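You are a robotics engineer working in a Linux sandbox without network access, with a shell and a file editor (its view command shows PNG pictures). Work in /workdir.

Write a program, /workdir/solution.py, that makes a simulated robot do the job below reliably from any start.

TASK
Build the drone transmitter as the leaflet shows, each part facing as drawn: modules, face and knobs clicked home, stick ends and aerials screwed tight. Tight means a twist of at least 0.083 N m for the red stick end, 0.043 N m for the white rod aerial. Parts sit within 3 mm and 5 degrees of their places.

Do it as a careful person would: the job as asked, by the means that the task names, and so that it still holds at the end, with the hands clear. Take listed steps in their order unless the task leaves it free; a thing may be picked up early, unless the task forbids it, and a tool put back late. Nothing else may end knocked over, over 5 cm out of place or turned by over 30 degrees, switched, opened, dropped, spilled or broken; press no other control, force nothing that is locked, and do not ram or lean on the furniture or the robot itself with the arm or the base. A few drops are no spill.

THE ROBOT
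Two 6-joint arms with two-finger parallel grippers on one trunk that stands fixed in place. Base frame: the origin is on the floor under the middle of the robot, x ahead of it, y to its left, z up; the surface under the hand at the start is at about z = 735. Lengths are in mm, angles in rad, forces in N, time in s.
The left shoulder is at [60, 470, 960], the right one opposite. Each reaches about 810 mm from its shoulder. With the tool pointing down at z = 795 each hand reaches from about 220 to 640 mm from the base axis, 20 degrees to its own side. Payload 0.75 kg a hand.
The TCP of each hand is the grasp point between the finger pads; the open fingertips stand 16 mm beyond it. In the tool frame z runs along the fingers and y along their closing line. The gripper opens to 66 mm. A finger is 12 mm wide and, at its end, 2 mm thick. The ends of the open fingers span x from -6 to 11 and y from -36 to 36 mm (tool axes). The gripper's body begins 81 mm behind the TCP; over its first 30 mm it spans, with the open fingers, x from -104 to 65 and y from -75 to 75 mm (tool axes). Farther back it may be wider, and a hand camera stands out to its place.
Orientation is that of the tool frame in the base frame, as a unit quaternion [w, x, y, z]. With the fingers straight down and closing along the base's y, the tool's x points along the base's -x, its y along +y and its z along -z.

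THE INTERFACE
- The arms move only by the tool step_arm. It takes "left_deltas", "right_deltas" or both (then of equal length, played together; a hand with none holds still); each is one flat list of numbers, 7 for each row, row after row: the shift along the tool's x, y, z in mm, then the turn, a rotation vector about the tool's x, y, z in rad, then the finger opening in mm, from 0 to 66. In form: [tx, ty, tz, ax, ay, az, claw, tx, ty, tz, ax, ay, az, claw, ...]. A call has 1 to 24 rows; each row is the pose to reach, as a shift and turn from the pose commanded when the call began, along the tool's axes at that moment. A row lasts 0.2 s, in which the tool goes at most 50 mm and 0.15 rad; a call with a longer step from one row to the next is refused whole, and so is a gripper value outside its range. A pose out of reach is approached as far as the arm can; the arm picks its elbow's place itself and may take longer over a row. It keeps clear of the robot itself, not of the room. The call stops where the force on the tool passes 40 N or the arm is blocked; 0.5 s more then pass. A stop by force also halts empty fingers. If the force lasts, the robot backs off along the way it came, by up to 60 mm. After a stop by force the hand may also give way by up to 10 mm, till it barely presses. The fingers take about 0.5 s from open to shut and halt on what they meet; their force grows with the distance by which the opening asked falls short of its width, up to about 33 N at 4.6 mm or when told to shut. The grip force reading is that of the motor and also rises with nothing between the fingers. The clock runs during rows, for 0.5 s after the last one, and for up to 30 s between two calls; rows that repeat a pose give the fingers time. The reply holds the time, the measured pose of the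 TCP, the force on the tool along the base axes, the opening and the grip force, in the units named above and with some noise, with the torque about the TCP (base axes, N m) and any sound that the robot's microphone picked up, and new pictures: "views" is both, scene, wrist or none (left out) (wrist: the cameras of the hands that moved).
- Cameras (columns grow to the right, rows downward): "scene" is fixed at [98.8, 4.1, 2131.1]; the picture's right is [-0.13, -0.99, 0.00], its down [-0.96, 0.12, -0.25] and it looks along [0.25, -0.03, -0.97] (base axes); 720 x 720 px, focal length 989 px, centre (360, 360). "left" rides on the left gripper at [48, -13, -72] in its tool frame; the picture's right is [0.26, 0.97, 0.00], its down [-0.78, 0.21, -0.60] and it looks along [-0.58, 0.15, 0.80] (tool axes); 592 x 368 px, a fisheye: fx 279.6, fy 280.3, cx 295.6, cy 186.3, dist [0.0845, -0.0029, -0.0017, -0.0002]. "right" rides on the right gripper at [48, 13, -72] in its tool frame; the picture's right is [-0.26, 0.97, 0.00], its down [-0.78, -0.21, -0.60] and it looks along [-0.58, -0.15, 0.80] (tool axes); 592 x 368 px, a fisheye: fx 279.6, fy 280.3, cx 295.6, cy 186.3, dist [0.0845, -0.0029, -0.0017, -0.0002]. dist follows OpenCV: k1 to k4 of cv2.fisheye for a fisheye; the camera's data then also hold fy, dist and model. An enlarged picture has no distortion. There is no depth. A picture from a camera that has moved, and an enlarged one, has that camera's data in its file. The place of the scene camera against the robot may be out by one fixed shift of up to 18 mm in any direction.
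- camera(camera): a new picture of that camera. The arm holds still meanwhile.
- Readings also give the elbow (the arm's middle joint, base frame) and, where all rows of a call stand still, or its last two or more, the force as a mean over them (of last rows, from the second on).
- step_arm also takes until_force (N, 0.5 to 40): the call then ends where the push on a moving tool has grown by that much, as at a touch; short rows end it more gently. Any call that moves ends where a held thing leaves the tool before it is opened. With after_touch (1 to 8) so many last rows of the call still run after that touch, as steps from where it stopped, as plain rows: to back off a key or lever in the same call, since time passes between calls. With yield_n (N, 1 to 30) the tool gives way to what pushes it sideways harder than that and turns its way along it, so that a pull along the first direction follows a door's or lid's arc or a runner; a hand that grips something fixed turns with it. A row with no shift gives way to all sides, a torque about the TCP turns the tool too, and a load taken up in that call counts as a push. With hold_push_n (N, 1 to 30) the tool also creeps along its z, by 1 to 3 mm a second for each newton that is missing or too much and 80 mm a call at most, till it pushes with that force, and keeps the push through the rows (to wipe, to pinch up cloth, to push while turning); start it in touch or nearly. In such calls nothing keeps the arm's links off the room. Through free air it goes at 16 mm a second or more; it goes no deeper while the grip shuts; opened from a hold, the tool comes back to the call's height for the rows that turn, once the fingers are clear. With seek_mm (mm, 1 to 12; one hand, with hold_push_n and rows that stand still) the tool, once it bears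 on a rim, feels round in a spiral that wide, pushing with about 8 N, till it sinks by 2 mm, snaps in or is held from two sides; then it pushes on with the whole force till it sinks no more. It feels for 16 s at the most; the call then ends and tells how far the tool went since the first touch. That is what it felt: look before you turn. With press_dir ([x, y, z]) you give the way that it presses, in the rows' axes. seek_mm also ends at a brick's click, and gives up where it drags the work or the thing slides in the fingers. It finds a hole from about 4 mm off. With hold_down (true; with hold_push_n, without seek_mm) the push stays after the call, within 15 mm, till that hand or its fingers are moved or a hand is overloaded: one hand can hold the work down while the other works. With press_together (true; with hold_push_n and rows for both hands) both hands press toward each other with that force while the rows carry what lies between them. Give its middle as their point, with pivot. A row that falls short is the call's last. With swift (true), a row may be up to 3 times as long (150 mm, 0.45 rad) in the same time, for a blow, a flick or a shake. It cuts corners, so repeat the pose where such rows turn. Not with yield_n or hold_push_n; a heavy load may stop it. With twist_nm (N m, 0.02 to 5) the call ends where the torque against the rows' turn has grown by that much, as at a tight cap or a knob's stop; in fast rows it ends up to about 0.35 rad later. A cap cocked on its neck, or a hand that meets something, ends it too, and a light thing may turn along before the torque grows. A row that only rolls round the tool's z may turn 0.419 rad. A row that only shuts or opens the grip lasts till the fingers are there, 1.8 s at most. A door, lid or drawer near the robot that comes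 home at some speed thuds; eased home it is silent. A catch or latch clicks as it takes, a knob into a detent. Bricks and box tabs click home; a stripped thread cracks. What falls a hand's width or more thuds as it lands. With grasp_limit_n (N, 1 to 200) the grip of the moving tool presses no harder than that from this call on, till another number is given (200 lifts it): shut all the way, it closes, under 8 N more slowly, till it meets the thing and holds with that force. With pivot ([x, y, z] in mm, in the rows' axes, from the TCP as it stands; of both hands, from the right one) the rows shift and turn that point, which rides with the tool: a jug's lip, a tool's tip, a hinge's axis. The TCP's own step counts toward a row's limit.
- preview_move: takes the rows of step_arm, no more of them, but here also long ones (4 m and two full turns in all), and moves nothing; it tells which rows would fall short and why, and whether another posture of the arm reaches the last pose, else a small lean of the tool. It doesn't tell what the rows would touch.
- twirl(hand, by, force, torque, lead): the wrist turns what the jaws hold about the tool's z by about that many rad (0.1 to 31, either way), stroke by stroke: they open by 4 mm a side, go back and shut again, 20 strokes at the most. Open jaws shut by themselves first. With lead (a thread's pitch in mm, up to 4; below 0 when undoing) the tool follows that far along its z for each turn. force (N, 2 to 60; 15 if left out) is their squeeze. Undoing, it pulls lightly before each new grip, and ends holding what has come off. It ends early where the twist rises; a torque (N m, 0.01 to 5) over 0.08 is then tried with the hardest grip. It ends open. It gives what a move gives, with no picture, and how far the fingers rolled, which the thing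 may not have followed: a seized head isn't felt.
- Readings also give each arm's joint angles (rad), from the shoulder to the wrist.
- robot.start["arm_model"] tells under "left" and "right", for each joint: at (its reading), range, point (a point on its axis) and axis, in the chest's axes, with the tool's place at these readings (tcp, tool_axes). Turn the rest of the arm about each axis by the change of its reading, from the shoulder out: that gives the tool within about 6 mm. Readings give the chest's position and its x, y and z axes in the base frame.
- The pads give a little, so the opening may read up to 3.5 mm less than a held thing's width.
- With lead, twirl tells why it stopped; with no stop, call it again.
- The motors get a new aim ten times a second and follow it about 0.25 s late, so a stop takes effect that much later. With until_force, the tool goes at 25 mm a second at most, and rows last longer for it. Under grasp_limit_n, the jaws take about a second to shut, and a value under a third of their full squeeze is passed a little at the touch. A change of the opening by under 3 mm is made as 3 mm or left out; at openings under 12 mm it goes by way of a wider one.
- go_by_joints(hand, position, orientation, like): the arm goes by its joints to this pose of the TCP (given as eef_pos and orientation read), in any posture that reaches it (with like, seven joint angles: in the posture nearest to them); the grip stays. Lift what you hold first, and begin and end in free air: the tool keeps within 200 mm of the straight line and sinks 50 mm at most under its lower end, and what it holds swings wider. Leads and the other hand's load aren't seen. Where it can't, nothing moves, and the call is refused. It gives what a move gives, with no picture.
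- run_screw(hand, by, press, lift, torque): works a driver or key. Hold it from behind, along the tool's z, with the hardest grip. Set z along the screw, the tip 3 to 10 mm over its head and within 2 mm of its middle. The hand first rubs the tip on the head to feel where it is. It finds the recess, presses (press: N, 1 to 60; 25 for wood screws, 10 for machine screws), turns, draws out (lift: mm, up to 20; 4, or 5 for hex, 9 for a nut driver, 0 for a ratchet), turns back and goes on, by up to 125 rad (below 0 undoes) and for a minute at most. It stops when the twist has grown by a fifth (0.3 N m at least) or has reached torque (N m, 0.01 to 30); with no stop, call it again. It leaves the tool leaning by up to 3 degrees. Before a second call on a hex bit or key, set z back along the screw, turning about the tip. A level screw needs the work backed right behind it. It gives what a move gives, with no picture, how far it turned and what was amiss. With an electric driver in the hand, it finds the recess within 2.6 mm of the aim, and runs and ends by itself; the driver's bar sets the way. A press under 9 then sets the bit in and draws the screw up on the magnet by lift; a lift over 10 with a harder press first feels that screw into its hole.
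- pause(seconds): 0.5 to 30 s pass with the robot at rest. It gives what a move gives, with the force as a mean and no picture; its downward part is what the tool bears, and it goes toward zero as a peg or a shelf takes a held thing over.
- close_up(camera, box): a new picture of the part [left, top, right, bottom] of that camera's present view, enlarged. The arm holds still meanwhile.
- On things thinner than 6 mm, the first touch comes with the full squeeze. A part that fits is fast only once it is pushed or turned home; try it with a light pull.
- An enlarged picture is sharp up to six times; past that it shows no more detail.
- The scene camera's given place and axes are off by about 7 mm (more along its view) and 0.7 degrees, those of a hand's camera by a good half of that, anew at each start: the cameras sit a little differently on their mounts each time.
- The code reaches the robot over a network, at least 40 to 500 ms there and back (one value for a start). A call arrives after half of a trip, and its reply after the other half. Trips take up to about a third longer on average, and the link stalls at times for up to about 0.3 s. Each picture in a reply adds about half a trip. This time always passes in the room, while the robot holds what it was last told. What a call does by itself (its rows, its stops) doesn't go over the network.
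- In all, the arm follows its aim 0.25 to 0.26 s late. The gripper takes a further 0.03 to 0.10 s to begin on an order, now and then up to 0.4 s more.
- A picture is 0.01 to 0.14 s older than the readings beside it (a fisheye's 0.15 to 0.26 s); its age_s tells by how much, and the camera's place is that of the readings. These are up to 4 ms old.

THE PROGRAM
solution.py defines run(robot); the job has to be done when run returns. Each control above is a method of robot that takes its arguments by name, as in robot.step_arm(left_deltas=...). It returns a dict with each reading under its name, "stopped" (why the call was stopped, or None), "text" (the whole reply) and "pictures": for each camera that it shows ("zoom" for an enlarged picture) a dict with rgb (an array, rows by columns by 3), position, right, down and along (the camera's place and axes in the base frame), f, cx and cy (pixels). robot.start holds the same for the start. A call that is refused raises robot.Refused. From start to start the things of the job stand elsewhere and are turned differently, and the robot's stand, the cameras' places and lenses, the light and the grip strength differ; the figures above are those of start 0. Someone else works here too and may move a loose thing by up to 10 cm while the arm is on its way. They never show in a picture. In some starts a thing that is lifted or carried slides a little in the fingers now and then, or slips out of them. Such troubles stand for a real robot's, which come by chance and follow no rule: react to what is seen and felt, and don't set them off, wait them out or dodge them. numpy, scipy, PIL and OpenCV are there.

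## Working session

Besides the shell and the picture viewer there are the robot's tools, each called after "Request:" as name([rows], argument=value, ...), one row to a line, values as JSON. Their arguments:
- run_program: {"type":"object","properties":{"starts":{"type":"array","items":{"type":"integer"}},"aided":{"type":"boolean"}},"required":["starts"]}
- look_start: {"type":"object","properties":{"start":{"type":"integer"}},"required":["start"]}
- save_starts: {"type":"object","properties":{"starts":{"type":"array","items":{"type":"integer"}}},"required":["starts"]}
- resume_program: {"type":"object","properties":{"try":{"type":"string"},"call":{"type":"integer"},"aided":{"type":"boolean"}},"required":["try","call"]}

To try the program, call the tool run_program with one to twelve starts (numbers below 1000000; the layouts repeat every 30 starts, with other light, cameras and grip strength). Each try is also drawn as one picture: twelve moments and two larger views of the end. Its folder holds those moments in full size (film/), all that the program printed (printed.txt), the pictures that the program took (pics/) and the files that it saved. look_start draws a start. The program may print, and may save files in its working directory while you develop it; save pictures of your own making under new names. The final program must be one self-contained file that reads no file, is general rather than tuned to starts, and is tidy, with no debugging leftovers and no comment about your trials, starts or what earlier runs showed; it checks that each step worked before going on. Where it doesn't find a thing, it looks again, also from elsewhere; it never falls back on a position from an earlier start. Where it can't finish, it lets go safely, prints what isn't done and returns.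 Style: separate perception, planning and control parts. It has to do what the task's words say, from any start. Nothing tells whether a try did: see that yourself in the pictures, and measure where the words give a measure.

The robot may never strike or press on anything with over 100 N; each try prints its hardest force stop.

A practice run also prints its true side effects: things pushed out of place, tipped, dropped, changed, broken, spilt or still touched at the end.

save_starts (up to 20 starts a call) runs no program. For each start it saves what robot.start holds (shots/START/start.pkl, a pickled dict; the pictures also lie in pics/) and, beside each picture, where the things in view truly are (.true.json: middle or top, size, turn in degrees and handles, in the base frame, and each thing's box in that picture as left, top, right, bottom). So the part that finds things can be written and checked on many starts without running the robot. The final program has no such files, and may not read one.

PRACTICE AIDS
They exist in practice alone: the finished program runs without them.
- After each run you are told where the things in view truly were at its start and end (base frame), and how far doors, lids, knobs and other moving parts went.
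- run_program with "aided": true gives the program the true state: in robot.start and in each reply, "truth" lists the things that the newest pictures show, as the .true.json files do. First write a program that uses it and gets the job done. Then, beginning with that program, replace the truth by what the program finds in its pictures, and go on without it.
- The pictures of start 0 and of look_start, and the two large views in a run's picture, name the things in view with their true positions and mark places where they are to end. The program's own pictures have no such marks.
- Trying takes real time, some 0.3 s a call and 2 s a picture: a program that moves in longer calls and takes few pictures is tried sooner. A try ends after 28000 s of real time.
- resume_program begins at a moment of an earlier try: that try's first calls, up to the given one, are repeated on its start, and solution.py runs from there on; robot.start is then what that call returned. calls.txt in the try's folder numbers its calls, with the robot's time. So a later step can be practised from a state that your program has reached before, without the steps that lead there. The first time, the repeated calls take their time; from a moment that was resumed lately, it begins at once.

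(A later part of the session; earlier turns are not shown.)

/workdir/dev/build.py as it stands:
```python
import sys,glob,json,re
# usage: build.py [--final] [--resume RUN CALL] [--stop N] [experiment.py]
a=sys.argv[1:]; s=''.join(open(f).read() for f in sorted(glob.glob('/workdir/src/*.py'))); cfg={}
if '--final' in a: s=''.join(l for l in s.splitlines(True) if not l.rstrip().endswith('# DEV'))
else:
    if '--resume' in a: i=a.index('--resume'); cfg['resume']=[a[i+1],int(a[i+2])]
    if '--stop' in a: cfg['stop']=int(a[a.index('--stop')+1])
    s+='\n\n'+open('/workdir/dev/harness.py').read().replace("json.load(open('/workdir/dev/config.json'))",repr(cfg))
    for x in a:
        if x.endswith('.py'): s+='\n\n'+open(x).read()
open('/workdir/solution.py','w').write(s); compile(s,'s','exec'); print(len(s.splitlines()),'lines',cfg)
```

```bash
cd /workdir && python3 dev/build.py --resume 038_start62 901 && W=170 dev/lg 038_start62 1 880 1000 | head -60
```

```text
2834 lines {'resume': ['038_start62', 901]}
880   base support 0.72 [0.1 -0.1 0.1 | -0.0 -0.2 0.1]
884   load support 0.55 [0.5 0.1 -0.8 | -0.0 0.3 0.1]
884   base support 0.57 [0.0 -0.2 -0.4 | -0.1 -0.0 -0.1]
884   align [0.7 -0.0 -1.6 | -0.4 -0.7 0.4]
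885   press f 0 height 8.0 miss [1.1 1.4 -8.0 | -0.0 -0.9 -0.0] F [-2.6 -2.5 2.6] gap 13.00 wait 0
886   press f -1 height 8.3 miss [0.4 -0.3 -8.3 | -0.4 -0.8 -0.0] F [-1.9 -1.4 -0.2] gap 13.00 wait 1
887   press f -1 height 6.5 miss [0.2 -0.1 -6.5 | -0.3 -0.7 -0.1] F [-3.1 -1.3 4.8] gap 13.00 wait 0
888   press f -1 height 4.7 miss [0.1 -0.3 -4.7 | -0.3 -0.7 -0.1] F [-2.2 0.5 2.5] gap 13.00 wait 0
889   press f -1 height 2.3 miss [0.2 -0.1 -2.3 | -0.2 -0.8 -0.1] F [-1.3 -1.4 1.7] gap 13.00 wait 0
890   press f -1 height 0.8 miss [0.1 -0.3 -0.8 | -0.3 -0.7 -0.1] F [-0.9 0.6 5.4] gap 13.00 wait 0
891   press f -1 height 0.7 miss [0.0 -0.4 -0.7 | -0.3 -0.7 -0.1] F [-5.5 -3.9 9.2] gap 13.00 wait 0
892   press f 1 height 0.6 miss [-0.1 -0.6 -0.6 | -0.3 -0.7 -0.1] F [-2.1 -2.4 15.8] gap 13.00 wait 0
893   press f 3 height 0.6 miss [-0.2 -0.8 -0.6 | -0.4 -0.6 -0.1] F [-7.8 -5.5 14.8] gap 13.00 wait 0
894   press f 5 height 0.6 miss [-0.2 -1.0 -0.6 | -0.4 -0.7 -0.0] F [-2.3 -2.1 17.3] gap 13.00 wait 0
895   press f 6 height 0.5 miss [-0.4 -1.2 -0.5 | -0.5 -0.6 -0.0] F [-3.3 -0.6 24.2] gap 13.00 wait 0
901   base support 0.66 [0.0 0.2 -0.4 | -0.0 0.0 0.0]
901 inspect toggle switch support 0 0.50 [0.2 0.4 0.8 | 0.2 -0.4 -0.1] clicked False
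901 CHECKPOINT t 1240 cpu 33
903 take left stick unit [678.1 217.3 761.5] lean 30 cost 1.4
907   locate stick unit [-0.6 0.5 1.2 | -0.0 -0.0 -0.1]
910   locate stick unit [0.3 -0.1 0.1 | -0.0 -0.0 0.1]
915   at grip [-0.2 -0.3 0.2 | -0.4 0.0 -0.4]
916   gap 39.0 of 39.5 [0.3 -0.3 -0.2 | -0.5 -0.1 -0.3]
918 REPLY step_arm stopped in row 4 (left hand): the held thing left the tool; the commanded pose is now the measured one []
918 SETBACK the stick unit slipped out
923 blob [655.8 185.5 745.0] 11456 None
924 blob [610.2 243.7 745.0] 67 None
928 blob [352.5 230.9 745.0] 22534 None
929 blob [758.5 289.0 745.0] 549 None
933 blob [580.3 190.7 745.0] 16272 None
937 blob [585.1 281.5 745.0] 15610 None
941 blob [573.3 29.7 745.0] 15874 None
942 blob [540.5 107.0 745.0] 106 None
946 blob [427.1 333.6 745.0] 16818 None
950 blob [420.4 51.5 745.0] 15934 None
954 blob [317.8 335.0 745.0] 10979 None
958 blob [326.2 134.7 745.0] 14824 None
962 blob [348.9 -22.2 745.0] 12571 None
993 blob [604.7 552.2 745.0] 22759 None
997 blob [368.5 398.1 745.0] 23574 None
```

```bash
cd /workdir && python3 dev/build.py --resume 038_start62 901 --stop 10 && ls runs/038_start62 | head -30
```

```text
2834 lines {'resume': ['038_start62', 901], 'stop': 10}
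calls.txt
ck_116.pkl
ck_149.pkl
ck_185.pkl
ck_221.pkl
ck_261.pkl
ck_290.pkl
ck_326.pkl
ck_374.pkl
ck_421.pkl
ck_462.pkl
ck_507.pkl
ck_548.pkl
ck_594.pkl
ck_635.pkl
ck_678.pkl
ck_721.pkl
ck_74.pkl
ck_760.pkl
ck_810.pkl
ck_852.pkl
ck_901.pkl
film
film.png
joints.pkl
keep.pkl
log.txt
pics
printed.txt
solution.py
```

Request:
resume_program(try="038_start62", call=901)

```text
start 62: the program ran to its end; ended at 1560 s after 234 calls; force stops 0; side effects: none; picture: runs/040_start62/film.png
truly, at the start (base frame, mm): grey transmitter base middle [568.0, 11.0, 749.0], turned -164.0 degrees; green transmitter board middle [373.0, 8.0, 743.0], turned 26.0 degrees; teal transmitter battery middle [387.0, 337.0, 747.0], turned 101.0 degrees; control stick unit middle [673.0, 218.0, 762.0], turned 141.0 degrees; orange toggle switch unit middle [538.0, 261.0, 761.0], turned 128.0 degrees; silver vibration motor middle [365.0, -73.0, 748.0], turned -4.0 degrees; control stick unit middle [527.0, 412.0, 762.0], turned 71.0 degrees; orange toggle switch unit middle [280.0, 146.0, 761.0], turned 9.0 degrees; silver vibration motor middle [477.0, 137.0, 748.0], turned 170.0 degrees; blue display module middle [359.0, 257.0, 744.0], turned 145.0 degrees; silver radio module middle [304.0, 375.0, 744.0], turned -33.0 degrees; cream transmitter face middle [604.0, -230.0, 751.0], turned 6.0 degrees; red stick end middle [380.0, -152.0, 741.0], turned 170.0 degrees; yellow-topped knob middle [319.0, -78.0, 742.0], turned 107.0 degrees; white rod aerial middle [445.0, -321.0, 793.0], turned -95.0 degrees; red stick end middle [436.0, -74.0, 741.0], turned -106.0 degrees
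truly, at the end (base frame, mm): grey transmitter base middle [374.0, -171.0, 749.0], turned -177.0 degrees; green transmitter board middle [374.0, -174.0, 749.0], turned -177.0 degrees; teal transmitter battery middle [371.0, -113.0, 753.0], turned -177.0 degrees; control stick unit middle [426.0, -165.0, 768.0], turned 3.0 degrees; orange toggle switch unit middle [320.0, -214.0, 767.0], turned 3.0 degrees; silver vibration motor middle [427.0, -114.0, 754.0], turned 23.0 degrees; control stick unit middle [322.0, -171.0, 768.0], turned 3.0 degrees; orange toggle switch unit middle [432.0, -208.0, 767.0], turned 3.0 degrees; silver vibration motor middle [315.0, -120.0, 754.0], turned 154.0 degrees; blue display module middle [373.0, -156.0, 760.0], turned -177.0 degrees; silver radio module middle [375.0, -193.0, 759.0], turned 3.0 degrees; cream transmitter face middle [604.0, -230.0, 751.0], turned 6.0 degrees; red stick end middle [318.0, -296.0, 741.0], turned -29.0 degrees; yellow-topped knob middle [317.0, -16.0, 742.0], turned 107.0 degrees; white rod aerial middle [445.0, -321.0, 793.0], turned -95.0 degrees; red stick end middle [459.0, -517.0, 741.0], turned 29.0 degrees
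stuck dev stop
```

```bash
cd /workdir && W=170 dev/lg 040_start62 1 900 975 | head -70; python3 dev/sum.py 040
```

```text
901 CHECKPOINT t 0 cpu 1
903 take left stick unit [678.1 217.3 761.5] lean 30 cost 1.4
907   locate stick unit [-0.5 0.5 1.2 | -0.0 -0.0 -0.0]
910   locate stick unit [0.2 -0.0 -0.0 | -0.0 -0.0 0.0]
915   at grip [0.4 0.2 -1.0 | 0.6 -0.0 -0.5]
916   gap 39.0 of 39.5 [0.4 0.0 -1.1 | 0.6 0.0 -0.4]
918 REPLY step_arm stopped in row 5 (left hand): the held thing left the tool; the commanded pose is now the measured one []
919   load support 0.60 [5.4 -0.3 2.0 | 1.0 -1.9 1.1]
919 SETBACK the stick unit slipped
919 leave stick unit [602.5 242.5 735.0] 1.00
927   load support 0.61 [0.1 -0.6 0.0 | 0.8 0.1 -0.0]
929   press f 0 height 3.8 miss [-0.5 -0.0 -3.8 | 0.1 -0.7 0.2] F [-5.2 3.0 2.0] gap 2.80 wait 0
930   press f -0 height 3.5 miss [-2.0 -0.3 -3.5 | -0.0 -0.3 0.3] F [2.0 -0.4 3.0] gap 2.80 wait 0
931   press f 1 height 3.0 miss [-1.5 -0.4 -3.0 | -0.0 -0.3 0.3] F [7.0 -2.1 -0.9] gap 2.80 wait 1
932   press f 1 height 2.7 miss [-0.6 -0.5 -2.7 | -0.1 -0.5 0.4] F [4.3 -1.3 -0.4] gap 2.80 wait 2
933   press f 1 height 0.7 miss [-1.2 -1.0 -0.7 | -0.0 -0.4 0.5] F [-1.1 0.7 5.0] gap 2.80 wait 0
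934   press f 1 height 0.6 miss [-0.7 -1.0 -0.6 | -0.0 -0.5 0.5] F [-2.3 0.6 -1.1] gap 2.80 wait 1
935   press f 1 height 0.6 miss [-0.6 -1.0 -0.6 | -0.0 -0.5 0.5] F [7.1 -1.9 0.5] gap 2.80 wait 2
936   press f 1 height 0.5 miss [-1.3 -0.6 -0.5 | 0.1 -0.4 0.3] F [-10.2 4.0 6.2] gap 2.80 wait 0
937   press f 3 height 0.6 miss [-1.2 -0.5 -0.6 | 0.1 -0.4 0.3] F [2.8 -0.6 1.6] gap 2.80 wait 1
938   press f 3 height 0.5 miss [-0.4 -0.7 -0.5 | 0.1 -0.6 0.3] F [-1.2 -0.3 1.3] gap 2.80 wait 2
939   press f 3 height 0.4 miss [-1.7 -0.6 -0.4 | 0.1 -0.3 0.4] F [-10.1 2.9 9.4] gap 2.80 wait 0
940   press f 4 height 0.4 miss [-1.6 -0.4 -0.4 | 0.2 -0.3 0.4] F [10.2 -2.0 4.9] gap 2.80 wait 1
941   press f 4 height 0.4 miss [-1.4 -0.5 -0.4 | 0.2 -0.3 0.4] F [10.7 -3.1 4.1] gap 2.80 wait 2
942   press f 4 height 0.3 miss [-1.1 -0.5 -0.3 | 0.2 -0.4 0.5] F [4.6 -1.1 9.1] gap 2.80 wait 0
948   locate stick unit [-0.1 0.7 1.3 | -0.0 0.2 -0.4]
951 CHECKPOINT t 1308 cpu 2
951 take left stick unit [603.6 243.9 763.1] lean 20 cost 0.4
955   locate stick unit [-0.1 -0.1 -0.0 | 0.1 0.1 -0.1]
958   locate stick unit [-0.1 -0.1 -0.5 | -0.0 0.1 0.0]
970   at grip [-0.1 -0.1 -0.2 | 0.6 -0.1 -0.4]
971   gap 39.0 of 39.5 [-0.7 -0.5 -0.2 | 0.5 0.1 -0.4]
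974   load support 0.61 [0.0 0.0 0.2 | -0.2 0.1 0.4]
974 leave stick unit [382.5 -37.5 735.0] 1.00
040_start62 (2) 919:stick unit slipped; 1135:STUCK dev stop; END 1135 calls, t 1559 cpu 7
```

```bash
cd /workdir && python3 dev/build.py dev/exp_drop.py
```

```text
2858 lines {}
```

Request:
run_program(starts=[1,4,6,8,11,13])

```text
start 1: the program ran to its end; ended at 344 s after 231 calls; force stops 0; side effects: none; picture: runs/041_start1/film.png
truly, at the start (base frame, mm): grey transmitter base middle [513.0, -116.0, 749.0], turned 38.0 degrees; green transmitter board middle [543.0, 370.0, 743.0], turned -74.0 degrees; teal transmitter battery middle [365.0, 193.0, 747.0], turned -105.0 degrees; control stick unit middle [510.0, 98.0, 762.0], turned -161.0 degrees; orange toggle switch unit middle [323.0, 54.0, 761.0], turned -162.0 degrees; silver vibration motor middle [423.0, 354.0, 748.0], turned -155.0 degrees; control stick unit middle [614.0, 57.0, 762.0], turned -167.0 degrees; orange toggle switch unit middle [328.0, -86.0, 761.0], turned 97.0 degrees; silver vibration motor middle [450.0, 46.0, 748.0], turned 32.0 degrees; blue display module middle [642.0, 240.0, 744.0], turned 129.0 degrees; silver radio module middle [345.0, 4.0, 744.0], turned -174.0 degrees; cream transmitter face middle [532.0, -380.0, 751.0], turned 103.0 degrees; red stick end middle [371.0, 40.0, 741.0], turned -25.0 degrees; yellow-topped knob middle [394.0, -301.0, 742.0], turned -176.0 degrees; white rod aerial middle [379.0, -373.0, 793.0], turned -121.0 degrees; red stick end middle [304.0, -171.0, 741.0], turned 172.0 degrees
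truly, at the end (base frame, mm): grey transmitter base middle [423.0, -215.0, 749.0], turned 38.0 degrees; green transmitter board middle [543.0, 370.0, 743.0], turned -74.0 degrees; teal transmitter battery middle [492.0, -286.0, 767.0], turned 107.0 degrees; control stick unit middle [510.0, 98.0, 762.0], turned -161.0 degrees; orange toggle switch unit middle [323.0, 54.0, 761.0], turned -162.0 degrees; silver vibration motor middle [423.0, 354.0, 748.0], turned -155.0 degrees; control stick unit middle [614.0, 57.0, 762.0], turned -167.0 degrees; orange toggle switch unit middle [328.0, -86.0, 761.0], turned 97.0 degrees; silver vibration motor middle [450.0, 46.0, 748.0], turned 32.0 degrees; blue display module middle [642.0, 240.0, 744.0], turned 129.0 degrees; silver radio module middle [345.0, 4.0, 744.0], turned -174.0 degrees; cream transmitter face middle [532.0, -380.0, 751.0], turned 103.0 degrees; red stick end middle [371.0, 40.0, 741.0], turned -25.0 degrees; yellow-topped knob middle [420.0, -497.0, 742.0], turned -178.0 degrees; white rod aerial middle [379.0, -373.0, 793.0], turned -121.0 degrees; red stick end middle [304.0, -171.0, 741.0], turned 172.0 degrees
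stuck the battery cannot be taken

start 4: the program ran to its end; ended at 1370 s after 863 calls; force stops 0; side effects: none; picture: runs/041_start4/film.png
truly, at the start (base frame, mm): grey transmitter base middle [521.0, -138.0, 749.0], turned -88.0 degrees; green transmitter board middle [481.0, 14.0, 743.0], turned -88.0 degrees; teal transmitter battery middle [385.0, 137.0, 747.0], turned -104.0 degrees; control stick unit middle [390.0, -20.0, 762.0], turned 12.0 degrees; orange toggle switch unit middle [504.0, 206.0, 761.0], turned -60.0 degrees; silver vibration motor middle [620.0, 44.0, 748.0], turned 115.0 degrees; control stick unit middle [305.0, 139.0, 762.0], turned -28.0 degrees; orange toggle switch unit middle [318.0, -54.0, 761.0], turned -77.0 degrees; silver vibration motor middle [372.0, -112.0, 748.0], turned -168.0 degrees; blue display module middle [326.0, 245.0, 744.0], turned -122.0 degrees; silver radio module middle [573.0, 59.0, 744.0], turned -56.0 degrees; cream transmitter face middle [492.0, -362.0, 751.0], turned -111.0 degrees; red stick end middle [447.0, 102.0, 741.0], turned -55.0 degrees; yellow-topped knob middle [244.0, -35.0, 742.0], turned -152.0 degrees; white rod aerial middle [299.0, -393.0, 793.0], turned -113.0 degrees; red stick end middle [371.0, -533.0, 741.0], turned -37.0 degrees
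truly, at the end (base frame, mm): grey transmitter base middle [387.0, -184.0, 749.0], turned -92.0 degrees; green transmitter board middle [391.0, -184.0, 749.0], turned -92.0 degrees; teal transmitter battery middle [330.0, -182.0, 753.0], turned -92.0 degrees; control stick unit middle [390.0, -20.0, 762.0], turned 12.0 degrees; orange toggle switch unit middle [504.0, 206.0, 761.0], turned -60.0 degrees; silver vibration motor middle [620.0, 44.0, 748.0], turned 115.0 degrees; control stick unit middle [305.0, 139.0, 762.0], turned -28.0 degrees; orange toggle switch unit middle [318.0, -54.0, 761.0], turned -77.0 degrees; silver vibration motor middle [297.0, 5.0, 748.0], turned -167.0 degrees; blue display module middle [326.0, 245.0, 744.0], turned -122.0 degrees; silver radio module middle [384.0, -143.0, 752.0], turned 78.0 degrees; cream transmitter face middle [492.0, -362.0, 751.0], turned -111.0 degrees; red stick end middle [447.0, 102.0, 741.0], turned -55.0 degrees; yellow-topped knob middle [244.0, -35.0, 742.0], turned -152.0 degrees; white rod aerial middle [299.0, -393.0, 793.0], turned -113.0 degrees; red stick end middle [371.0, -533.0, 741.0], turned -37.0 degrees
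stuck the radio module cannot be found

start 6: the program ran to its end; ended at 1675 s after 1119 calls; force stops 0; side effects: none; picture: runs/041_start6/film.png
truly, at the start (base frame, mm): grey transmitter base middle [472.0, -120.0, 749.0], turned 80.0 degrees; green transmitter board middle [502.0, 53.0, 743.0], turned 91.0 degrees; teal transmitter battery middle [331.0, -90.0, 747.0], turned -139.0 degrees; control stick unit middle [600.0, 277.0, 762.0], turned 43.0 degrees; orange toggle switch unit middle [452.0, 347.0, 761.0], turned 21.0 degrees; silver vibration motor middle [285.0, 46.0, 748.0], turned 14.0 degrees; control stick unit middle [335.0, -14.0, 762.0], turned 175.0 degrees; orange toggle switch unit middle [565.0, 4.0, 761.0], turned 101.0 degrees; silver vibration motor middle [581.0, 82.0, 748.0], turned -115.0 degrees; blue display module middle [456.0, 149.0, 744.0], turned 54.0 degrees; silver radio module middle [399.0, 240.0, 744.0], turned 146.0 degrees; cream transmitter face middle [551.0, -457.0, 751.0], turned 95.0 degrees; red stick end middle [437.0, 70.0, 741.0], turned -124.0 degrees; yellow-topped knob middle [642.0, -106.0, 742.0], turned 68.0 degrees; white rod aerial middle [373.0, -333.0, 793.0], turned -125.0 degrees; red stick end middle [338.0, 41.0, 741.0], turned -78.0 degrees
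truly, at the end (base frame, mm): grey transmitter base middle [437.0, -199.0, 749.0], turned 125.0 degrees; green transmitter board middle [434.0, -200.0, 749.0], turned 125.0 degrees; teal transmitter battery middle [484.0, -165.0, 753.0], turned 125.0 degrees; control stick unit middle [600.0, 277.0, 762.0], turned 43.0 degrees; orange toggle switch unit middle [452.0, 347.0, 761.0], turned 21.0 degrees; silver vibration motor middle [443.0, -112.0, 757.0], turned 176.0 degrees; control stick unit middle [335.0, -14.0, 762.0], turned 175.0 degrees; orange toggle switch unit middle [565.0, 4.0, 761.0], turned 101.0 degrees; silver vibration motor middle [581.0, 82.0, 748.0], turned -115.0 degrees; blue display module middle [449.0, -190.0, 760.0], turned 125.0 degrees; silver radio module middle [418.0, -211.0, 759.0], turned -55.0 degrees; cream transmitter face middle [551.0, -457.0, 751.0], turned 95.0 degrees; red stick end middle [437.0, 70.0, 741.0], turned -124.0 degrees; yellow-topped knob middle [642.0, -106.0, 742.0], turned 68.0 degrees; white rod aerial middle [373.0, -333.0, 793.0], turned -125.0 degrees; red stick end middle [338.0, 41.0, 741.0], turned -78.0 degrees
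stuck the motor cannot be found

start 8: the program ran to its end; ended at 3278 s after 2227 calls; force stops 0; side effects: none; picture: runs/041_start8/film.png
truly, at the start (base frame, mm): grey transmitter base middle [510.0, -37.0, 749.0], turned 176.0 degrees; green transmitter board middle [585.0, 220.0, 743.0], turned 61.0 degrees; teal transmitter battery middle [319.0, 42.0, 747.0], turned -30.0 degrees; control stick unit middle [358.0, 116.0, 762.0], turned -111.0 degrees; orange toggle switch unit middle [283.0, 233.0, 761.0], turned -86.0 degrees; silver vibration motor middle [527.0, 136.0, 748.0], turned 103.0 degrees; control stick unit middle [322.0, 366.0, 762.0], turned 0.0 degrees; orange toggle switch unit middle [466.0, 335.0, 761.0], turned 168.0 degrees; silver vibration motor middle [329.0, 263.0, 748.0], turned 173.0 degrees; blue display module middle [623.0, 376.0, 744.0], turned 164.0 degrees; silver radio module middle [370.0, 179.0, 744.0], turned 32.0 degrees; cream transmitter face middle [543.0, -290.0, 751.0], turned -8.0 degrees; red stick end middle [378.0, -457.0, 741.0], turned -48.0 degrees; yellow-topped knob middle [452.0, 77.0, 742.0], turned -45.0 degrees; white rod aerial middle [307.0, -292.0, 793.0], turned -114.0 degrees; red stick end middle [381.0, -294.0, 741.0], turned -164.0 degrees
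truly, at the end (base frame, mm): grey transmitter base middle [380.0, -168.0, 749.0], turned -125.0 degrees; green transmitter board middle [382.0, -169.0, 749.0], turned -125.0 degrees; teal transmitter battery middle [332.0, -135.0, 753.0], turned -125.0 degrees; control stick unit middle [348.0, -209.0, 768.0], turned 55.0 degrees; orange toggle switch unit middle [381.0, -237.0, 767.0], turned -124.0 degrees; silver vibration motor middle [304.0, -183.0, 754.0], turned -125.0 degrees; control stick unit middle [407.0, -123.0, 768.0], turned 55.0 degrees; orange toggle switch unit middle [444.0, -145.0, 767.0], turned -125.0 degrees; silver vibration motor middle [367.0, -91.0, 754.0], turned 150.0 degrees; blue display module middle [368.0, -159.0, 760.0], turned -125.0 degrees; silver radio module middle [398.0, -180.0, 759.0], turned 55.0 degrees; cream transmitter face middle [371.0, -162.0, 772.0], turned -124.0 degrees; red stick end middle [367.0, -226.0, 783.0], turned -3.0 degrees; yellow-topped knob middle [399.0, -213.0, 782.0], turned -69.0 degrees; white rod aerial middle [307.0, -292.0, 793.0], turned -114.0 degrees; red stick end middle [407.0, -123.0, 797.0], turned -178.0 degrees
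stuck the stick end cannot be taken

start 11: the program ran to its end; ended at 1461 s after 1050 calls; force stops 0; side effects: none; picture: runs/041_start11/film.png
truly, at the start (base frame, mm): grey transmitter base middle [581.0, -23.0, 749.0], turned 3.0 degrees; green transmitter board middle [654.0, 274.0, 743.0], turned 169.0 degrees; teal transmitter battery middle [441.0, 149.0, 747.0], turned 99.0 degrees; control stick unit middle [568.0, 109.0, 762.0], turned -9.0 degrees; orange toggle switch unit middle [305.0, 220.0, 761.0], turned 128.0 degrees; silver vibration motor middle [497.0, 316.0, 748.0], turned 104.0 degrees; control stick unit middle [362.0, 243.0, 762.0], turned 11.0 degrees; orange toggle switch unit middle [536.0, 190.0, 761.0], turned -133.0 degrees; silver vibration motor middle [452.0, 87.0, 748.0], turned -69.0 degrees; blue display module middle [485.0, 370.0, 744.0], turned 58.0 degrees; silver radio module middle [542.0, 349.0, 744.0], turned -75.0 degrees; cream transmitter face middle [377.0, -95.0, 751.0], turned 85.0 degrees; red stick end middle [385.0, 296.0, 741.0], turned 146.0 degrees; yellow-topped knob middle [341.0, -297.0, 742.0], turned 114.0 degrees; white rod aerial middle [465.0, -266.0, 793.0], turned -124.0 degrees; red stick end middle [352.0, -235.0, 741.0], turned 97.0 degrees
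truly, at the end (base frame, mm): grey transmitter base middle [385.0, -152.0, 749.0], turned 17.0 degrees; green transmitter board middle [385.0, -149.0, 749.0], turned 17.0 degrees; teal transmitter battery middle [402.0, -207.0, 753.0], turned 17.0 degrees; control stick unit middle [568.0, 109.0, 762.0], turned -9.0 degrees; orange toggle switch unit middle [305.0, 220.0, 761.0], turned 128.0 degrees; silver vibration motor middle [497.0, 316.0, 748.0], turned 104.0 degrees; control stick unit middle [362.0, 243.0, 762.0], turned 11.0 degrees; orange toggle switch unit middle [536.0, 190.0, 761.0], turned -133.0 degrees; silver vibration motor middle [328.0, -162.0, 749.0], turned -88.0 degrees; blue display module middle [390.0, -166.0, 760.0], turned 17.0 degrees; silver radio module middle [379.0, -130.0, 759.0], turned -163.0 degrees; cream transmitter face middle [477.0, -457.0, 751.0], turned 60.0 degrees; red stick end middle [385.0, 296.0, 741.0], turned 146.0 degrees; yellow-topped knob middle [341.0, -297.0, 742.0], turned 114.0 degrees; white rod aerial middle [465.0, -266.0, 793.0], turned -124.0 degrees; red stick end middle [577.0, -535.0, 741.0], turned 150.0 degrees
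stuck the motor cannot be found

start 13: the program ran to its end; ended at 661 s after 460 calls; force stops 0; side effects: none; picture: runs/041_start13/film.png
truly, at the start (base frame, mm): grey transmitter base middle [467.0, -116.0, 749.0], turned -94.0 degrees; green transmitter board middle [283.0, -139.0, 743.0], turned 67.0 degrees; teal transmitter battery middle [476.0, 206.0, 747.0], turned 36.0 degrees; control stick unit middle [415.0, 78.0, 762.0], turned -13.0 degrees; orange toggle switch unit middle [343.0, -13.0, 761.0], turned -5.0 degrees; silver vibration motor middle [548.0, 62.0, 748.0], turned -177.0 degrees; control stick unit middle [296.0, 93.0, 762.0], turned -172.0 degrees; orange toggle switch unit middle [303.0, -19.0, 761.0], turned 149.0 degrees; silver vibration motor middle [315.0, 193.0, 748.0], turned 152.0 degrees; blue display module middle [628.0, -55.0, 744.0], turned -162.0 degrees; silver radio module middle [477.0, 94.0, 744.0], turned 16.0 degrees; cream transmitter face middle [534.0, -374.0, 751.0], turned -179.0 degrees; red stick end middle [246.0, -69.0, 741.0], turned 105.0 degrees; yellow-topped knob middle [467.0, -254.0, 742.0], turned -31.0 degrees; white rod aerial middle [391.0, -453.0, 793.0], turned -95.0 degrees; red stick end middle [339.0, -231.0, 741.0], turned -106.0 degrees
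truly, at the end (base frame, mm): grey transmitter base middle [411.0, -200.0, 749.0], turned -109.0 degrees; green transmitter board middle [283.0, -139.0, 743.0], turned 67.0 degrees; teal transmitter battery middle [520.0, -578.0, 747.0], turned 150.0 degrees; control stick unit middle [415.0, 78.0, 762.0], turned -13.0 degrees; orange toggle switch unit middle [343.0, -13.0, 761.0], turned -5.0 degrees; silver vibration motor middle [548.0, 62.0, 748.0], turned -177.0 degrees; control stick unit middle [296.0, 93.0, 762.0], turned -172.0 degrees; orange toggle switch unit middle [302.0, -18.0, 761.0], turned 152.0 degrees; silver vibration motor middle [315.0, 193.0, 748.0], turned 152.0 degrees; blue display module middle [628.0, -55.0, 744.0], turned -162.0 degrees; silver radio module middle [477.0, 94.0, 744.0], turned 16.0 degrees; cream transmitter face middle [550.0, -461.0, 751.0], turned 179.0 degrees; red stick end middle [246.0, -69.0, 741.0], turned 105.0 degrees; yellow-topped knob middle [357.0, -337.0, 742.0], turned -33.0 degrees; white rod aerial middle [391.0, -453.0, 793.0], turned -95.0 degrees; red stick end middle [399.0, -638.0, 741.0], turned -60.0 degrees
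stuck the battery lies otherwise
```

```bash
cd /workdir; python3 dev/sum.py 041 | cut -c1-1800
```

```text
041_start1 (0) 142:battery is not where it was; 203:INJECT drop battery at [11.7 -31.4 69.8]; 205:battery slipped; 209:battery cannot be taken; 213:battery cannot be taken; 217:battery cannot be taken; 221:battery cannot be taken; 225:battery cannot be taken; 229:battery cannot be taken; 229:STUCK the battery cannot be taken; END 231 calls, t 344 cpu 18
041_start4 (2) 219:battery is not where it was; 282:INJECT drop battery at [-6.2 7.2 71.5]; 284:battery slipped; 293:rummage battery [892, 0, 0, 0, 0]; 297:rummage [397.4 -181.3 756.3] [-0.0 -1.0 -0.0]; 418:INJECT forget base; 597:INJECT drop radio module at [-67.5 7.9 72.3]; 599:radio module slipped; 611:rummage radio module [117, 0, 0, 0, 0, 0, 0, 0]; 615:rummage None; 681:rummage radio module [0, 0, 0, 0, 0, 0, 0, 0]; 693:rummage radio module [96, 0, 0, 0, 80, 0, 0, 0]; 697:rummage None; 701:rummage None; 766:rummage radio module [0, 0, 0, 0, 0, 0, 0, 0]; 778:rummage radio module [0, 0, 0, 0, 0, 0, 0, 0]; 841:rummage radio module [0, 0, 0, 0, 0, 0, 0, 0]; 853:rummage radio module [71, 55, 0, 0, 0, 0, 0, 0]; 857:rummage None; 861:rummage None; 861:STUCK the radio module cannot be found; END 863 calls, t 1369 cpu 95
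041_start6 (4) 153:INJECT drop battery at [47.1 -27.3 73.5]; 155:battery slipped; 161:rummage battery [614, 613]; 165:rummage [449.6 -149.3 761.5] [0.0 0.0 1.0]; 360:INJECT drop radio module at [79.5 26.7 75.0]; 362:radio module slipped; 374:rummage radio module [0, 53, 0, 0, 0, 0, 0, 0]; 378:rummage None; 442:rummage radio module [0, 0, 0, 0, 0, 0, 129, 0]; 446:rummage [391.0 -197.6 756.6] [-1.0 0.1 -0.2]; 668:INJECT drop motor at [28.0 -57.8 69.6]; 670:motor slipped; 682:rummage motor [0, 0, 0, 0, 0, 0, 0, 0]; 747:rummage motor [0, 0, 0, 0, 0, 106, 0, 0]; 751:rummage [449.8 -113.5 753.5] [-1.0 -0.2 0.0]; 751:motor cannot be taken; 763:rummage motor [0, 101, 0, 0, 96, 0, 0, 0]; 767:rummage [447.7 -114.5 750.2] [-0.9 0.4 0.0]; 767:motor cannot be taken; 778:rummage motor [154, 0, 0, 0, 0, 0, 0]; 782:rummage None; 846:rummage motor [0, 0, 0, 0, 0, 0, 105, 0]; 850:rummage [449.7 -113.8 753.3] [-1.0 0.2 0.0]; 850:motor cannot be taken; 862:rummage motor [101, 0, 0, 0, 0, 0, 85, 0]; 866:rummage [448.2 -114.0 751.3] [-1.0 0.1 0.0]; 870:motor is not where it was; 882:rummage motor [0, 0, 0, 0, 0, 0, 0, 0]; 947:rummage motor [0, 0, 0, 0, 0, 107, 0, 0]; 951:rummage None; 963:rummage motor [0, 0, 0, 0, 0, 0, 0, 0]; 1027:rummage motor [0, 0, 0, 0, 0, 0, 0, 0]; 1039:rummage motor [0, 0, 0, 0, 0, 0, 0, 0]; 1104:rummage motor [0, 0, 0, 0, 0, 0, 0, 0]; 1117:rummage motor [0, 0, 0, 0, 0, 0, 0, 0]; 1117:STUCK the motor cannot be found; END 1119 calls, t 1675 cpu 163
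041_start8 (14) 119:INJECT drop battery at [-97.4 -117.9 73.8]; 121:battery slipped; 259:INJECT forget base; 322:INJECT drop radio module at [-31.6 -11.0 77.0]; 324:radio module slipped; 327:gone display module; 336:rummage radio module [0, 171, 0, 0, 0, 0, 0, 0]; 340:rummage None; 349:rummage display module [0, 0, 0, 0, 0, 0, 0, 0]; 414:rummage radio module [0, 0, 0, 0, 0, 0, 0, 0]; 426:rummage radio module [0, 0, 61, 197, 0, 0, 0, 0]; 430:rummage None; 434:rummage None; 444:rummage radio module [0, 0, 0, 0]; 458:rummage radio module [0, 0, 0, 0, 0, 0, 0, 0]; 467:rummage radio module [0, 0, 0, 0, 0]; 532:rummage radio module [0, 0, 0, 0, 0, 0, 0, 0]; 544:rummage radio module [0, 165, 0, 0, 0, 0, 0, 0]; 548:rummage None; 557:rummage radio module [0, 0, 0]; 566:rummage radio module [0, 0, 0, 0, 0]; 630:rummage radio module [0, 0, 0, 0, 0, 0, 0, 0]; 642:rummage radio module [0, 199, 0, 0, 0, 0, 0, 0]; 646:rummage [399.6 -129.7 750.5] [0.0 0.1 1.0]; 692:insp radio module s0.78 [1.2 1.4 -1.7|4.0 -2.0 0.1]; 834:INJECT drop motor at [-69.8 -91.6 79.0]; 836:motor slipped; 849:rummage motor [0, 0, 0, 0, 0, 0, 0, 0]; 1130:INJECT drop toggle switch at [-83.8 -35.2 74.0]; 1132:toggle switch slipped; 1142:rummage toggle switch [0, 0, 0, 0, 0]; 1231:insp toggle switch s0.67 [-0.6 -0.3 2.6|0.4 -0.2 0.2]; 1426:INJECT drop stick unit at [-70.9 -41.8 74.2]; 1428:stick unit slipped; 1438:rummage stick unit [0, 0, 0, 0, 0, 0]; 1684:INJECT drop face at [3.6 99.8 80.2]; 1686:face slipped; 1692:rummage face [1871]; 1696:rummage [457.9 -218.4 778.3] [-0.2 -0.1 1.0]; 1742:INJECT forget base; 1858:INJECT drop knob at [-23.9 -12.3 80.6]; 1860:knob slipped; 1872:rummage knob [0, 170, 0, 0, 0, 0, 0, 0]; 1876:rummage [379.0 -136.6 781.6] [0.0 0.0 1.0]; 2106:INJECT drop stick end at [55.0 34.5 101.7
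041_start11 (4) 115:stick end lies otherwise; 240:INJECT drop battery at [10.1 1.5 72.5]; 242:battery slipped; 250:rummage battery [458, 0, 0, 0]; 254:rummage [386.4 -148.3 755.8] [0.0 -1.0 0.0]; 300:battery lies otherwise; 579:INJECT drop radio module at [-6.2 153.7 65.9]; 581:radio module slipped; 771:INJECT drop motor at [-28.4 11.6 73.5]; 773:motor slipped; 785:rummage motor [0, 0, 0, 0, 0, 0, 0, 0]; 849:rummage motor [0, 0, 0, 0, 0, 0, 0, 0]; 861:rummage motor [0, 0, 0, 0, 0, 0, 0, 0]; 867:rummage motor [0, 0]; 875:rummage motor [0, 0, 0, 0]; 939:rummage motor [0, 0, 0, 0, 0, 0, 0, 0]; 951:rummage motor [0, 0, 0, 0, 0, 0, 0, 0]; 959:rummage motor [0]; 1024:rummage motor [0, 0, 0, 0, 0, 0, 0, 0]; 1036:rummage motor [0, 0, 0, 0, 0, 0, 0, 0]; 1048:rummage motor [0, 0, 0, 0, 0]; 1048:STUCK the motor cannot be found; END 1050 calls, t 1460 cpu 113
041_start13 (0) 239:INJECT drop battery at [-86.2 -34.9 76.9]; 241:battery slipped; 252:battery lies otherwise; 260:battery lies otherwise; 327:battery does not come down on table; 401:battery lies otherwise; 408:battery lies otherwise; 451:battery lies otherwise; 458:battery lies otherwise; 458:STUCK the battery lies otherwise; END 460 calls, t 661 cpu 24
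```

```bash
cd /workdir && cat src/62_grasps.py
```

```text
# =============================================================================
# Planning: how to take a part, and where to put it
# =============================================================================

RELEASE_ROOM = 7.0  # how much wider than a part the fingers open to let go of it
LEVEL = 0.13  # the most slope of the fingers' closing line at a thing that rests on the table
RIGHTING_COST = 9.0  # of leaving a part on its side, which takes one more move


@dataclass
class Holds:
    """Ways to grip one thing: the tool in the thing's frame, widths, openings on the way there, and costs."""
    tools: np.ndarray
    widths: np.ndarray
    openings: np.ndarray
    costs: np.ndarray

    def __getitem__(self, index):
        return Holds(self.tools[index], self.widths[index], self.openings[index], self.costs[index])


@dataclass
class Move:
    """An arm is to take a thing with a hold and leave it at a pose."""
    cost: float
    arm: object
    thing: Thing
    hold: Holds
    goal: np.ndarray


def exact_holds(kind):
    """Which of a kind's holds are good enough for fitting it."""
    tools, _, costs = kind.holds
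    return (lean_of(tools) < (1 if kind.twist else 46) * DEG) & (costs < ROUGH)


def ways_to_take(arm, thing, things, allowed=True, skews=(0.0,), rooms=(15, 8)):
    """The holds with which an arm can take a thing where it lies, the best first.

    A skew turns the hand off the gripped faces; a room is how much wider than them the fingers open.
    """
    tools, widths, costs = thing.kind.holds
    placed = thing.T @ tools
    keep = allowed & (np.abs(placed[:, 2, 1]) < (0.6 if thing.askew else LEVEL)) & (lean_of(placed) < MOST_LEAN)
    index, skew, room = (x.ravel() for x in np.meshgrid(np.flatnonzero(keep), skews, rooms))
    placed, widths = placed[index], widths[index]
    pinches = placed[:, :3, :3] @ PINCH + placed[:, :3, 3]
    placed[:, :3, :3] = about(2, skew) @ placed[:, :3, :3]
    placed[:, :3, 3] = pinches - placed[:, :3, :3] @ PINCH
    openings = np.minimum((widths + 12 * np.abs(np.sin(skew))) / np.cos(skew) + room, FULL_GAP)
    costs = costs[index] + 1.5 * (room < 10) + 3 * (room < 6) + (lean_of(placed) / (35 * DEG)) ** 2 + 12 * np.abs(skew)

    costs += np.maximum(strain(arm, placed), strain(arm, backed(placed, 70)))
    if np.isfinite(costs).any():
        points = hand_at(placed, openings)
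        flat = pose(thing.middle, rot(thing.slope)) @ pose(-thing.middle)
        own = Terrain([Thing(thing.kind, flat @ thing.T)], apply(flat, points[:, HAND_SIDES != 0]))
        lifts = np.maximum((own.under(0) + 1 - own.above).max(1), TABLE_Z + 1.5 - points[..., 2].min(1))
        costs[lifts > 3.5] = np.inf
        placed[:, 2, 3] += np.maximum(lifts, 0)
        costs += crowding(hand_at(placed, openings), things, thing)
    return Holds(inverse(thing.T) @ placed, widths, openings, costs)[np.argsort(costs)[:np.isfinite(costs).sum()]]


def leaving_costs(arm, tools, widths, things):
    """The cost of letting go of a part at poses (n, 4, 4) of the tool."""
    costs = strain(arm, tools)
    rounded = np.c_[np.round(tools[:, :3].reshape(-1, 12), 1), widths] + 0.0
    reached = np.flatnonzero(np.isfinite(costs))
    _, first, same = np.unique(rounded[reached], axis=0, return_index=True, return_inverse=True)
    points = hand_at(tools[reached[first]], np.minimum(widths[reached[first]] + RELEASE_ROOM, FULL_GAP))
    costs[reached] += crowding(points, things)[same.ravel()]
    return costs


def seating_costs(arm, thing, tools, widths, seat, scene):
    """For each of some holds and each turn that suits the seat, the cost of setting a thing in and letting go."""
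    turns = thing.kind.turns
    placed = (scene.base.T @ seat @ turns)[None] @ tools[:, None]
    costs = leaving_costs(arm, placed.reshape(-1, 4, 4), np.repeat(widths, len(turns)), scene.besides(thing))
    return costs.reshape(placed.shape[:2]) + (lean_of(tools)[:, None] / (14 * DEG)) ** 2


def plan_fitting(arm, thing, seat, scene):
    """The best move that takes a thing straight to a seat of the base, or None. Its goal is in the base's frame."""
    holds = ways_to_take(arm, thing, scene.things, exact_holds(thing.kind))
    if not thing.upright or len(holds.costs) == 0:
        return None
    costs = seating_costs(arm, thing, holds.tools, holds.widths, seat, scene) + holds.costs[:, None]
    hold, turn = np.unravel_index(costs.argmin(), costs.shape)
    return Move(costs.min(), arm, thing, holds[hold], seat @ thing.kind.turns[turn]) if np.isfinite(costs.min()) else None


def any_ways_to_take(arm, thing, things):
    holds = ways_to_take(arm, thing, things)
    if len(holds.costs) and holds.costs[0] < 4:
        return holds
    return ways_to_take(arm, thing, things, skews=np.arange(-30, 31, 15) * DEG, rooms=(15, 8, 5))


def free_spots(scene, thing, things, shoulder):
    """Places with room for a thing, and what they cost the arm at a shoulder that has to take it from there."""
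    spots, room = scene.cells[::4, ::4].reshape(-1, 2), scene.room(things)[::4, ::4].ravel() - thing.kind.radius
    distance = norm(spots - shoulder[:2])
    costs = np.minimum((np.maximum(distance - 520, 0) / 35) ** 2, 6 + distance / 200)
    costs += (np.maximum(330 - distance, 0) / 50) ** 2 + (22 / np.maximum(room, 1)) ** 2
    costs += norm(spots - thing.middle[:2]) / 400
    return spots[room > 12], costs[room > 12]


def clear_of_table(resting, tools, widths, least):
    """Which holds of a resting thing have level fingers and a hand that stays so high above the table."""
    tools = resting @ tools
    clear = (np.abs(tools[:, 2, 1]) < LEVEL) & (lean_of(tools) < MOST_LEAN)
    clear[clear] = hand_at(tools[clear], widths[clear])[..., 2].min(1) > TABLE_Z + least
    return clear


def best_holds_at(arm, goals, tools, openings, costs, things):
    """For each goal of a thing, which hold suits an arm best there, and its cost."""
    placed = goals[:, None] @ tools
    costs = costs + np.maximum(strain(arm, placed), strain(arm, backed(placed, 70)))
    rows, best = np.arange(len(goals)), costs.argmin(1)
    return best, costs[rows, best] + crowding(hand_at(placed[rows, best], openings[best]), things)


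def onward_costs(arm, thing, resting, goals, seat, scene, things):
    """What it will cost the fitting arm to stand a thing up, or else to fit it, if it is left at each of these goals."""
    kind = thing.kind
    tools, widths, costs = kind.holds
    usable = clear_of_table(resting, tools, widths, -2)
    if resting[2, 2] < 0.5:
        usable &= clear_of_table(kind.resting(EZ, np.eye(3)), tools, widths, 1)
        least, costs = RIGHTING_COST, 0.0
    elif seat is not None:
        usable &= exact_holds(kind)
        least, costs = 0.0, costs[usable] + seating_costs(arm, thing, tools[usable], widths[usable], seat, scene).min(1)
    else:
        return 0.0
    if not usable.any():
        return 3 * RIGHTING_COST
    return least + np.minimum(best_holds_at(arm, goals, tools[usable], widths[usable] + 15, costs, things)[1], RIGHTING_COST - 1)


def plan_ferry(arms, fitter, thing, scene, keep_free=(), seat=None, ignored=()):
    """The best move that brings a thing nearer to standing upright within easy reach of the fitting arm."""
    kind, moves = thing.kind, []
    others = scene.besides(thing, *ignored)
    spots, spot_costs = free_spots(scene, thing, others + list(keep_free), fitter.chain.shoulder)
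    for arm in arms:
        holds = any_ways_to_take(arm, thing, scene.things)
        beyond = np.maximum(norm(spots - arm.chain.shoulder[:2]) - 600, 0)
        chosen = np.argsort(spot_costs + (beyond / 60) ** 2)
        chosen = np.r_[chosen[:16], chosen[16:160:9]]
        for rest, _ in kind.rests:
            resting = kind.resting(np.zeros(3), rest)
            usable = holds[np.flatnonzero(clear_of_table(resting, holds.tools, holds.widths, 1))[:24]]
            if len(usable.costs) == 0 or len(chosen) == 0:
                continue
            goals = np.array([flat_pose(*spot, 0, k * np.pi / 6) @ resting for spot in spots[chosen] for k in range(12)])
            turning = 1 - ((goals[:, None] @ usable.tools)[..., :3, 0] * (thing.T @ usable.tools)[:, :3, 0]).sum(-1)
            best, costs = best_holds_at(arm, goals, usable.tools, usable.openings, usable.costs + 0.3 * turning, others)
            costs += np.repeat(spot_costs[chosen], 12) + onward_costs(fitter, thing, resting, goals, seat, scene, others)
            costs[alike(goals, thing.T)] = np.inf
            moves.append(Move(costs.min(), arm, thing, usable[best[costs.argmin()]], goals[costs.argmin()]))
    return min((move for move in moves if np.isfinite(move.cost)), key=lambda move: move.cost, default=None)


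def loose_parts(scene, thing, point):
    """The parts that are not fitted yet, other than a thing; those nearest to a point first."""
    loose = [other for other in scene.besides(thing) if other.kind in LEAFLET_ORDER]
    return sorted(loose, key=lambda other: norm(other.middle - point) - other.kind.radius)


def plan_step_nearer(arms, fitter, thing, scene, keep_free=(), seat=None):
    """A ferrying of a thing or, if it cannot be taken, of a loose neighbour that is in the way; None if there is neither."""
    def can_be_taken(things):
        return any(len(any_ways_to_take(arm, thing, things).costs) for arm in arms)

    if can_be_taken(scene.things):
        return plan_ferry(arms, fitter, thing, scene, keep_free, seat)
    loose = loose_parts(scene, thing, thing.middle)
    for count, other in enumerate(loose[:5], 1):
        if can_be_taken(scene.besides(*loose[:count])):
            return plan_ferry(arms, fitter, other, scene, [*keep_free, other, Thing(BASE, pose(thing.middle))])
    return None


def plan_handover(arms, fitter, thing, seat, scene):
    """The next move toward having a thing where it can be fitted from; if there is no room for that, it makes some."""
    move = plan_step_nearer(arms, fitter, thing, scene, seat=seat)
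    if move and (move.thing is not thing or move.cost < RIGHTING_COST):
        return move
    ideal = plan_ferry(arms, fitter, thing, scene, seat=seat, ignored=loose_parts(scene, thing, thing.middle))
    if ideal and (move is None or ideal.cost + 6 < move.cost):
        place = Thing(thing.kind, ideal.goal)
        for other in loose_parts(scene, thing, place.middle):
            if norm(other.middle - place.middle) < thing.kind.radius + other.kind.radius + 25:
                return plan_step_nearer(arms, fitter, other, scene, [Thing(BASE, place.T)]) or move
    return move


def plan_put_down(arm, scene):
    """A pose on the table for the arm's load, near to where it was taken from."""
    kind, others = arm.load.kind, scene.besides(arm.load)
    up = max((rest[2] for rest, _ in kind.rests), key=lambda up: up @ arm.taken_from[2, :3])
    rotation = arm.taken_from[:3, :3] @ rot(turn_between(up, arm.taken_from[2, :3]))
    resting, before = kind.resting(np.zeros(3), rotation), Thing(kind, arm.taken_from)
    spots = free_spots(scene, before, others, arm.chain.shoulder)[0]
    spots = np.r_[spots, before.middle[None, :2]] if len(spots) == 0 or before.on_table else spots
    spots = spots[np.argsort(norm(spots - before.middle[:2]))[:120:3]]
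    goals = np.array([flat_pose(*spot, 0, turn) @ resting for spot in spots for turn in (0, -0.5, 0.5)])
    costs = leaving_costs(arm, goals @ inverse(arm.grasp), np.full(len(goals), arm.held_gap), others)
    return goals[np.argmin(costs + np.arange(len(goals)) / 30)]


BASE_CORNERS = np.array([(-85, -70, 0), (85, -70, 0), (85, 70, 0), (51, 91, 0), (-51, 91, 0), (-85, 70, 0)])
SEAT_POINTS = np.array([seat[:3, 3] for kind in LEAFLET_ORDER for seat in kind.seats])


def slide(start, goals, fraction):
    """Poses on the way along the table from a start to goals (..., 4, 4)."""
    turns = wrap(np.arctan2(goals[..., 1, 0], goals[..., 0, 0]) - yaw_of(start))
    between = goals.copy()
    between[..., :3, :3] = about(2, yaw_of(start) + fraction * turns)
    between[..., :3, 3] = start[:3, 3] + fraction * (goals[..., :3, 3] - start[:3, 3])
    return between


def gaps_to_base(sites, thing):
    """The distance of a thing from the base's outline at each of many sites."""
    kind = thing.kind
    points = apply(thing.T, kind.hull[::1 + len(kind.hull) // 24])[:, :2] if kind.radius > 35 else thing.middle[None, :2]
    local = (points - sites[:, None, :2, 3]) @ sites[:, :2, :2]
    body, lugs = (norm(np.maximum(np.abs(local - middle) - half, 0)).min(1)
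                  for middle, half in (((0, 0), (63, 48)), ((0, 40), (29, 29))))
    return np.minimum(body, lugs) - 22 - (0 if kind.radius > 35 else kind.radius)


def site_costs(sites, scene, shoulder):
    """How badly the base stands at each site for the fitting arm."""
    seats, corners = (points @ sites[:, :3, :3].transpose(0, 2, 1) + sites[:, None, :3, 3]
                      for points in (SEAT_POINTS, BASE_CORNERS))
    distances = norm(seats[..., :2] - shoulder[:2])
    costs = np.maximum(distances.max(1) - 525, 0) / 7 + np.maximum(distances.max(1) - 570, 0) / 2
    costs += np.maximum(290 - distances.min(1), 0) / 10 + np.maximum(sites[:, 1, 3] + 170, 0) / 40
    return costs + 50 * (on_map(scene.room([]), corners) < 10).any(1)


def plan_slide(arms, fitter, scene, fixed):
    """A slide of the base to a better site or None, and the things other than the fixed ones that have to make way."""
    base = scene.base
    others = scene.besides(base)
    sites = np.array([base.T] + [flat_pose(x, y, TABLE_Z, yaw_of(base.T) + k * 15 * DEG)
                                 for x in range(300, 560, 15) for y in range(-360, 30, 15) for k in range(-4, 5)])
    costs = site_costs(sites, scene, fitter.chain.shoulder)
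    way = [slide(base.T, sites, fraction) for fraction in np.linspace(0.1, 1, 8)]
    blocks = []
    for thing in others:
        gaps = np.array([gaps_to_base(step, thing) for step in way])
        present = gaps_to_base(sites[:1], thing)[0]
        blocks.append((gaps.min(0) < min(10, present - 2)) | (gaps[-1] < min(16, present - 2)))
        costs[blocks[-1]] += np.inf if thing in fixed else 1.2 + thing.kind.radius / 40
        costs += np.maximum(45 - gaps[-1], 0) / 12 * (thing.kind is AERIAL)
    costs[1:] += 2 + norm(sites[1:, :3, 3] - base.T[:3, 3]) / 150 + 0.7 * norm(sites[1:, :3, 0] - base.T[:3, 0])
    best, made_way = Move(costs[0], None, base, None, base.T), []
    for arm in arms:
        holds = ways_to_take(arm, base, [base])[:40]
        hopeful = np.flatnonzero(costs < best.cost)
        at_goal = 0.4 * (holds.costs + strain(arm, sites[hopeful, None] @ holds.tools)).min(1, initial=np.inf)
        order = np.argsort(costs[hopeful] + at_goal)[:60]
        for k, least in zip(hopeful[order], (costs[hopeful] + at_goal)[order]):
            if least >= best.cost:
                break
            blockers = [thing for thing, block in zip(others, blocks) if block[k]]
            tools = np.array([base.T] + [step[k] for step in way[1::2]])[:, None] @ holds.tools
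            points = np.concatenate([hand_at(step, holds.openings) for step in tools], 1)
            totals = costs[k] + 0.4 * (holds.costs + strain(arm, tools).max(0))
            totals += crowding(points, scene.besides(base, *blockers))
            if totals.min() < best.cost:
                best, made_way = Move(totals.min(), arm, base, holds[totals.argmin()], sites[k]), blockers
    return best if best.arm else None, made_way


def plan_site(arms, fitter, scene):
    """The next move toward a better site for the base: its slide, or a clearing of its way. None if it stands well."""
    fixed = scene.rack()
    while True:
        move, blockers = plan_slide(arms, fitter, scene, fixed)
        if not blockers:
            return move
        log('site', move.arm.side, move.goal[:2, 3], 'cost %.1f' % move.cost, [thing.kind.name for thing in blockers])  # DEV
        largest = max(blockers, key=lambda thing: thing.kind.radius)
        track = [Thing(BASE, slide(scene.base.T, move.goal, fraction)) for fraction in np.linspace(0, 1, 6)]
        move = plan_step_nearer(arms, fitter, largest, scene, track)
        if move:
            return move
        fixed.append(largest)


def clearance(thing, tool, opening):
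    """How far above its gripping pose the tool has to stay for the fingertips to clear a thing, with some to spare."""
    tips = Terrain([thing], hand_at(tool[None], [opening])[0, HAND_POINTS[:, 2] > FINGERTIP - 1])
    return max((tips.under(12) - tips.above).max(), 0) + 6


def squared(grasp, hold):
    """A thing's pose in the tool's frame once the shutting fingers have centred it and turned it to their faces."""
    closing = grasp[:3, :3] @ hold[:3, 1]
    R = rot(turn_between(closing, EY)) @ grasp[:3, :3]
    spot = apply(hold, PINCH)
    return pose(apply(grasp, spot) * (1, 0, 1) - R @ spot, R)


def in_fingers(tool, grasp, kind, slack):
    """The estimate for a held thing, which may have slid along the pads and turned between them."""
    T = tool @ grasp
    estimate = within(T, [slack, 0.3, slack], [0.012, 0.02 * slack, 0.012], tool)
    lever = carried(apply(tool, PINCH), T[:3, 3])
    spin = np.eye(6)
    spin[3:, 3:] -= np.outer(T[:3, 2], T[:3, 2]) * (not kind.period)
    return Estimate(T, spin @ lever @ estimate.cov @ lever.T @ spin + 1e-9 * np.eye(6))


def laid_flat(T, like):
    """A pose at the place and yaw of one and at the height and tilt of another."""
    turn = rotvec(T @ inverse(like))[2]
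    return pose((*T[:2, 3], like[2, 3]), rot(EZ * turn) @ like[:3, :3])
```

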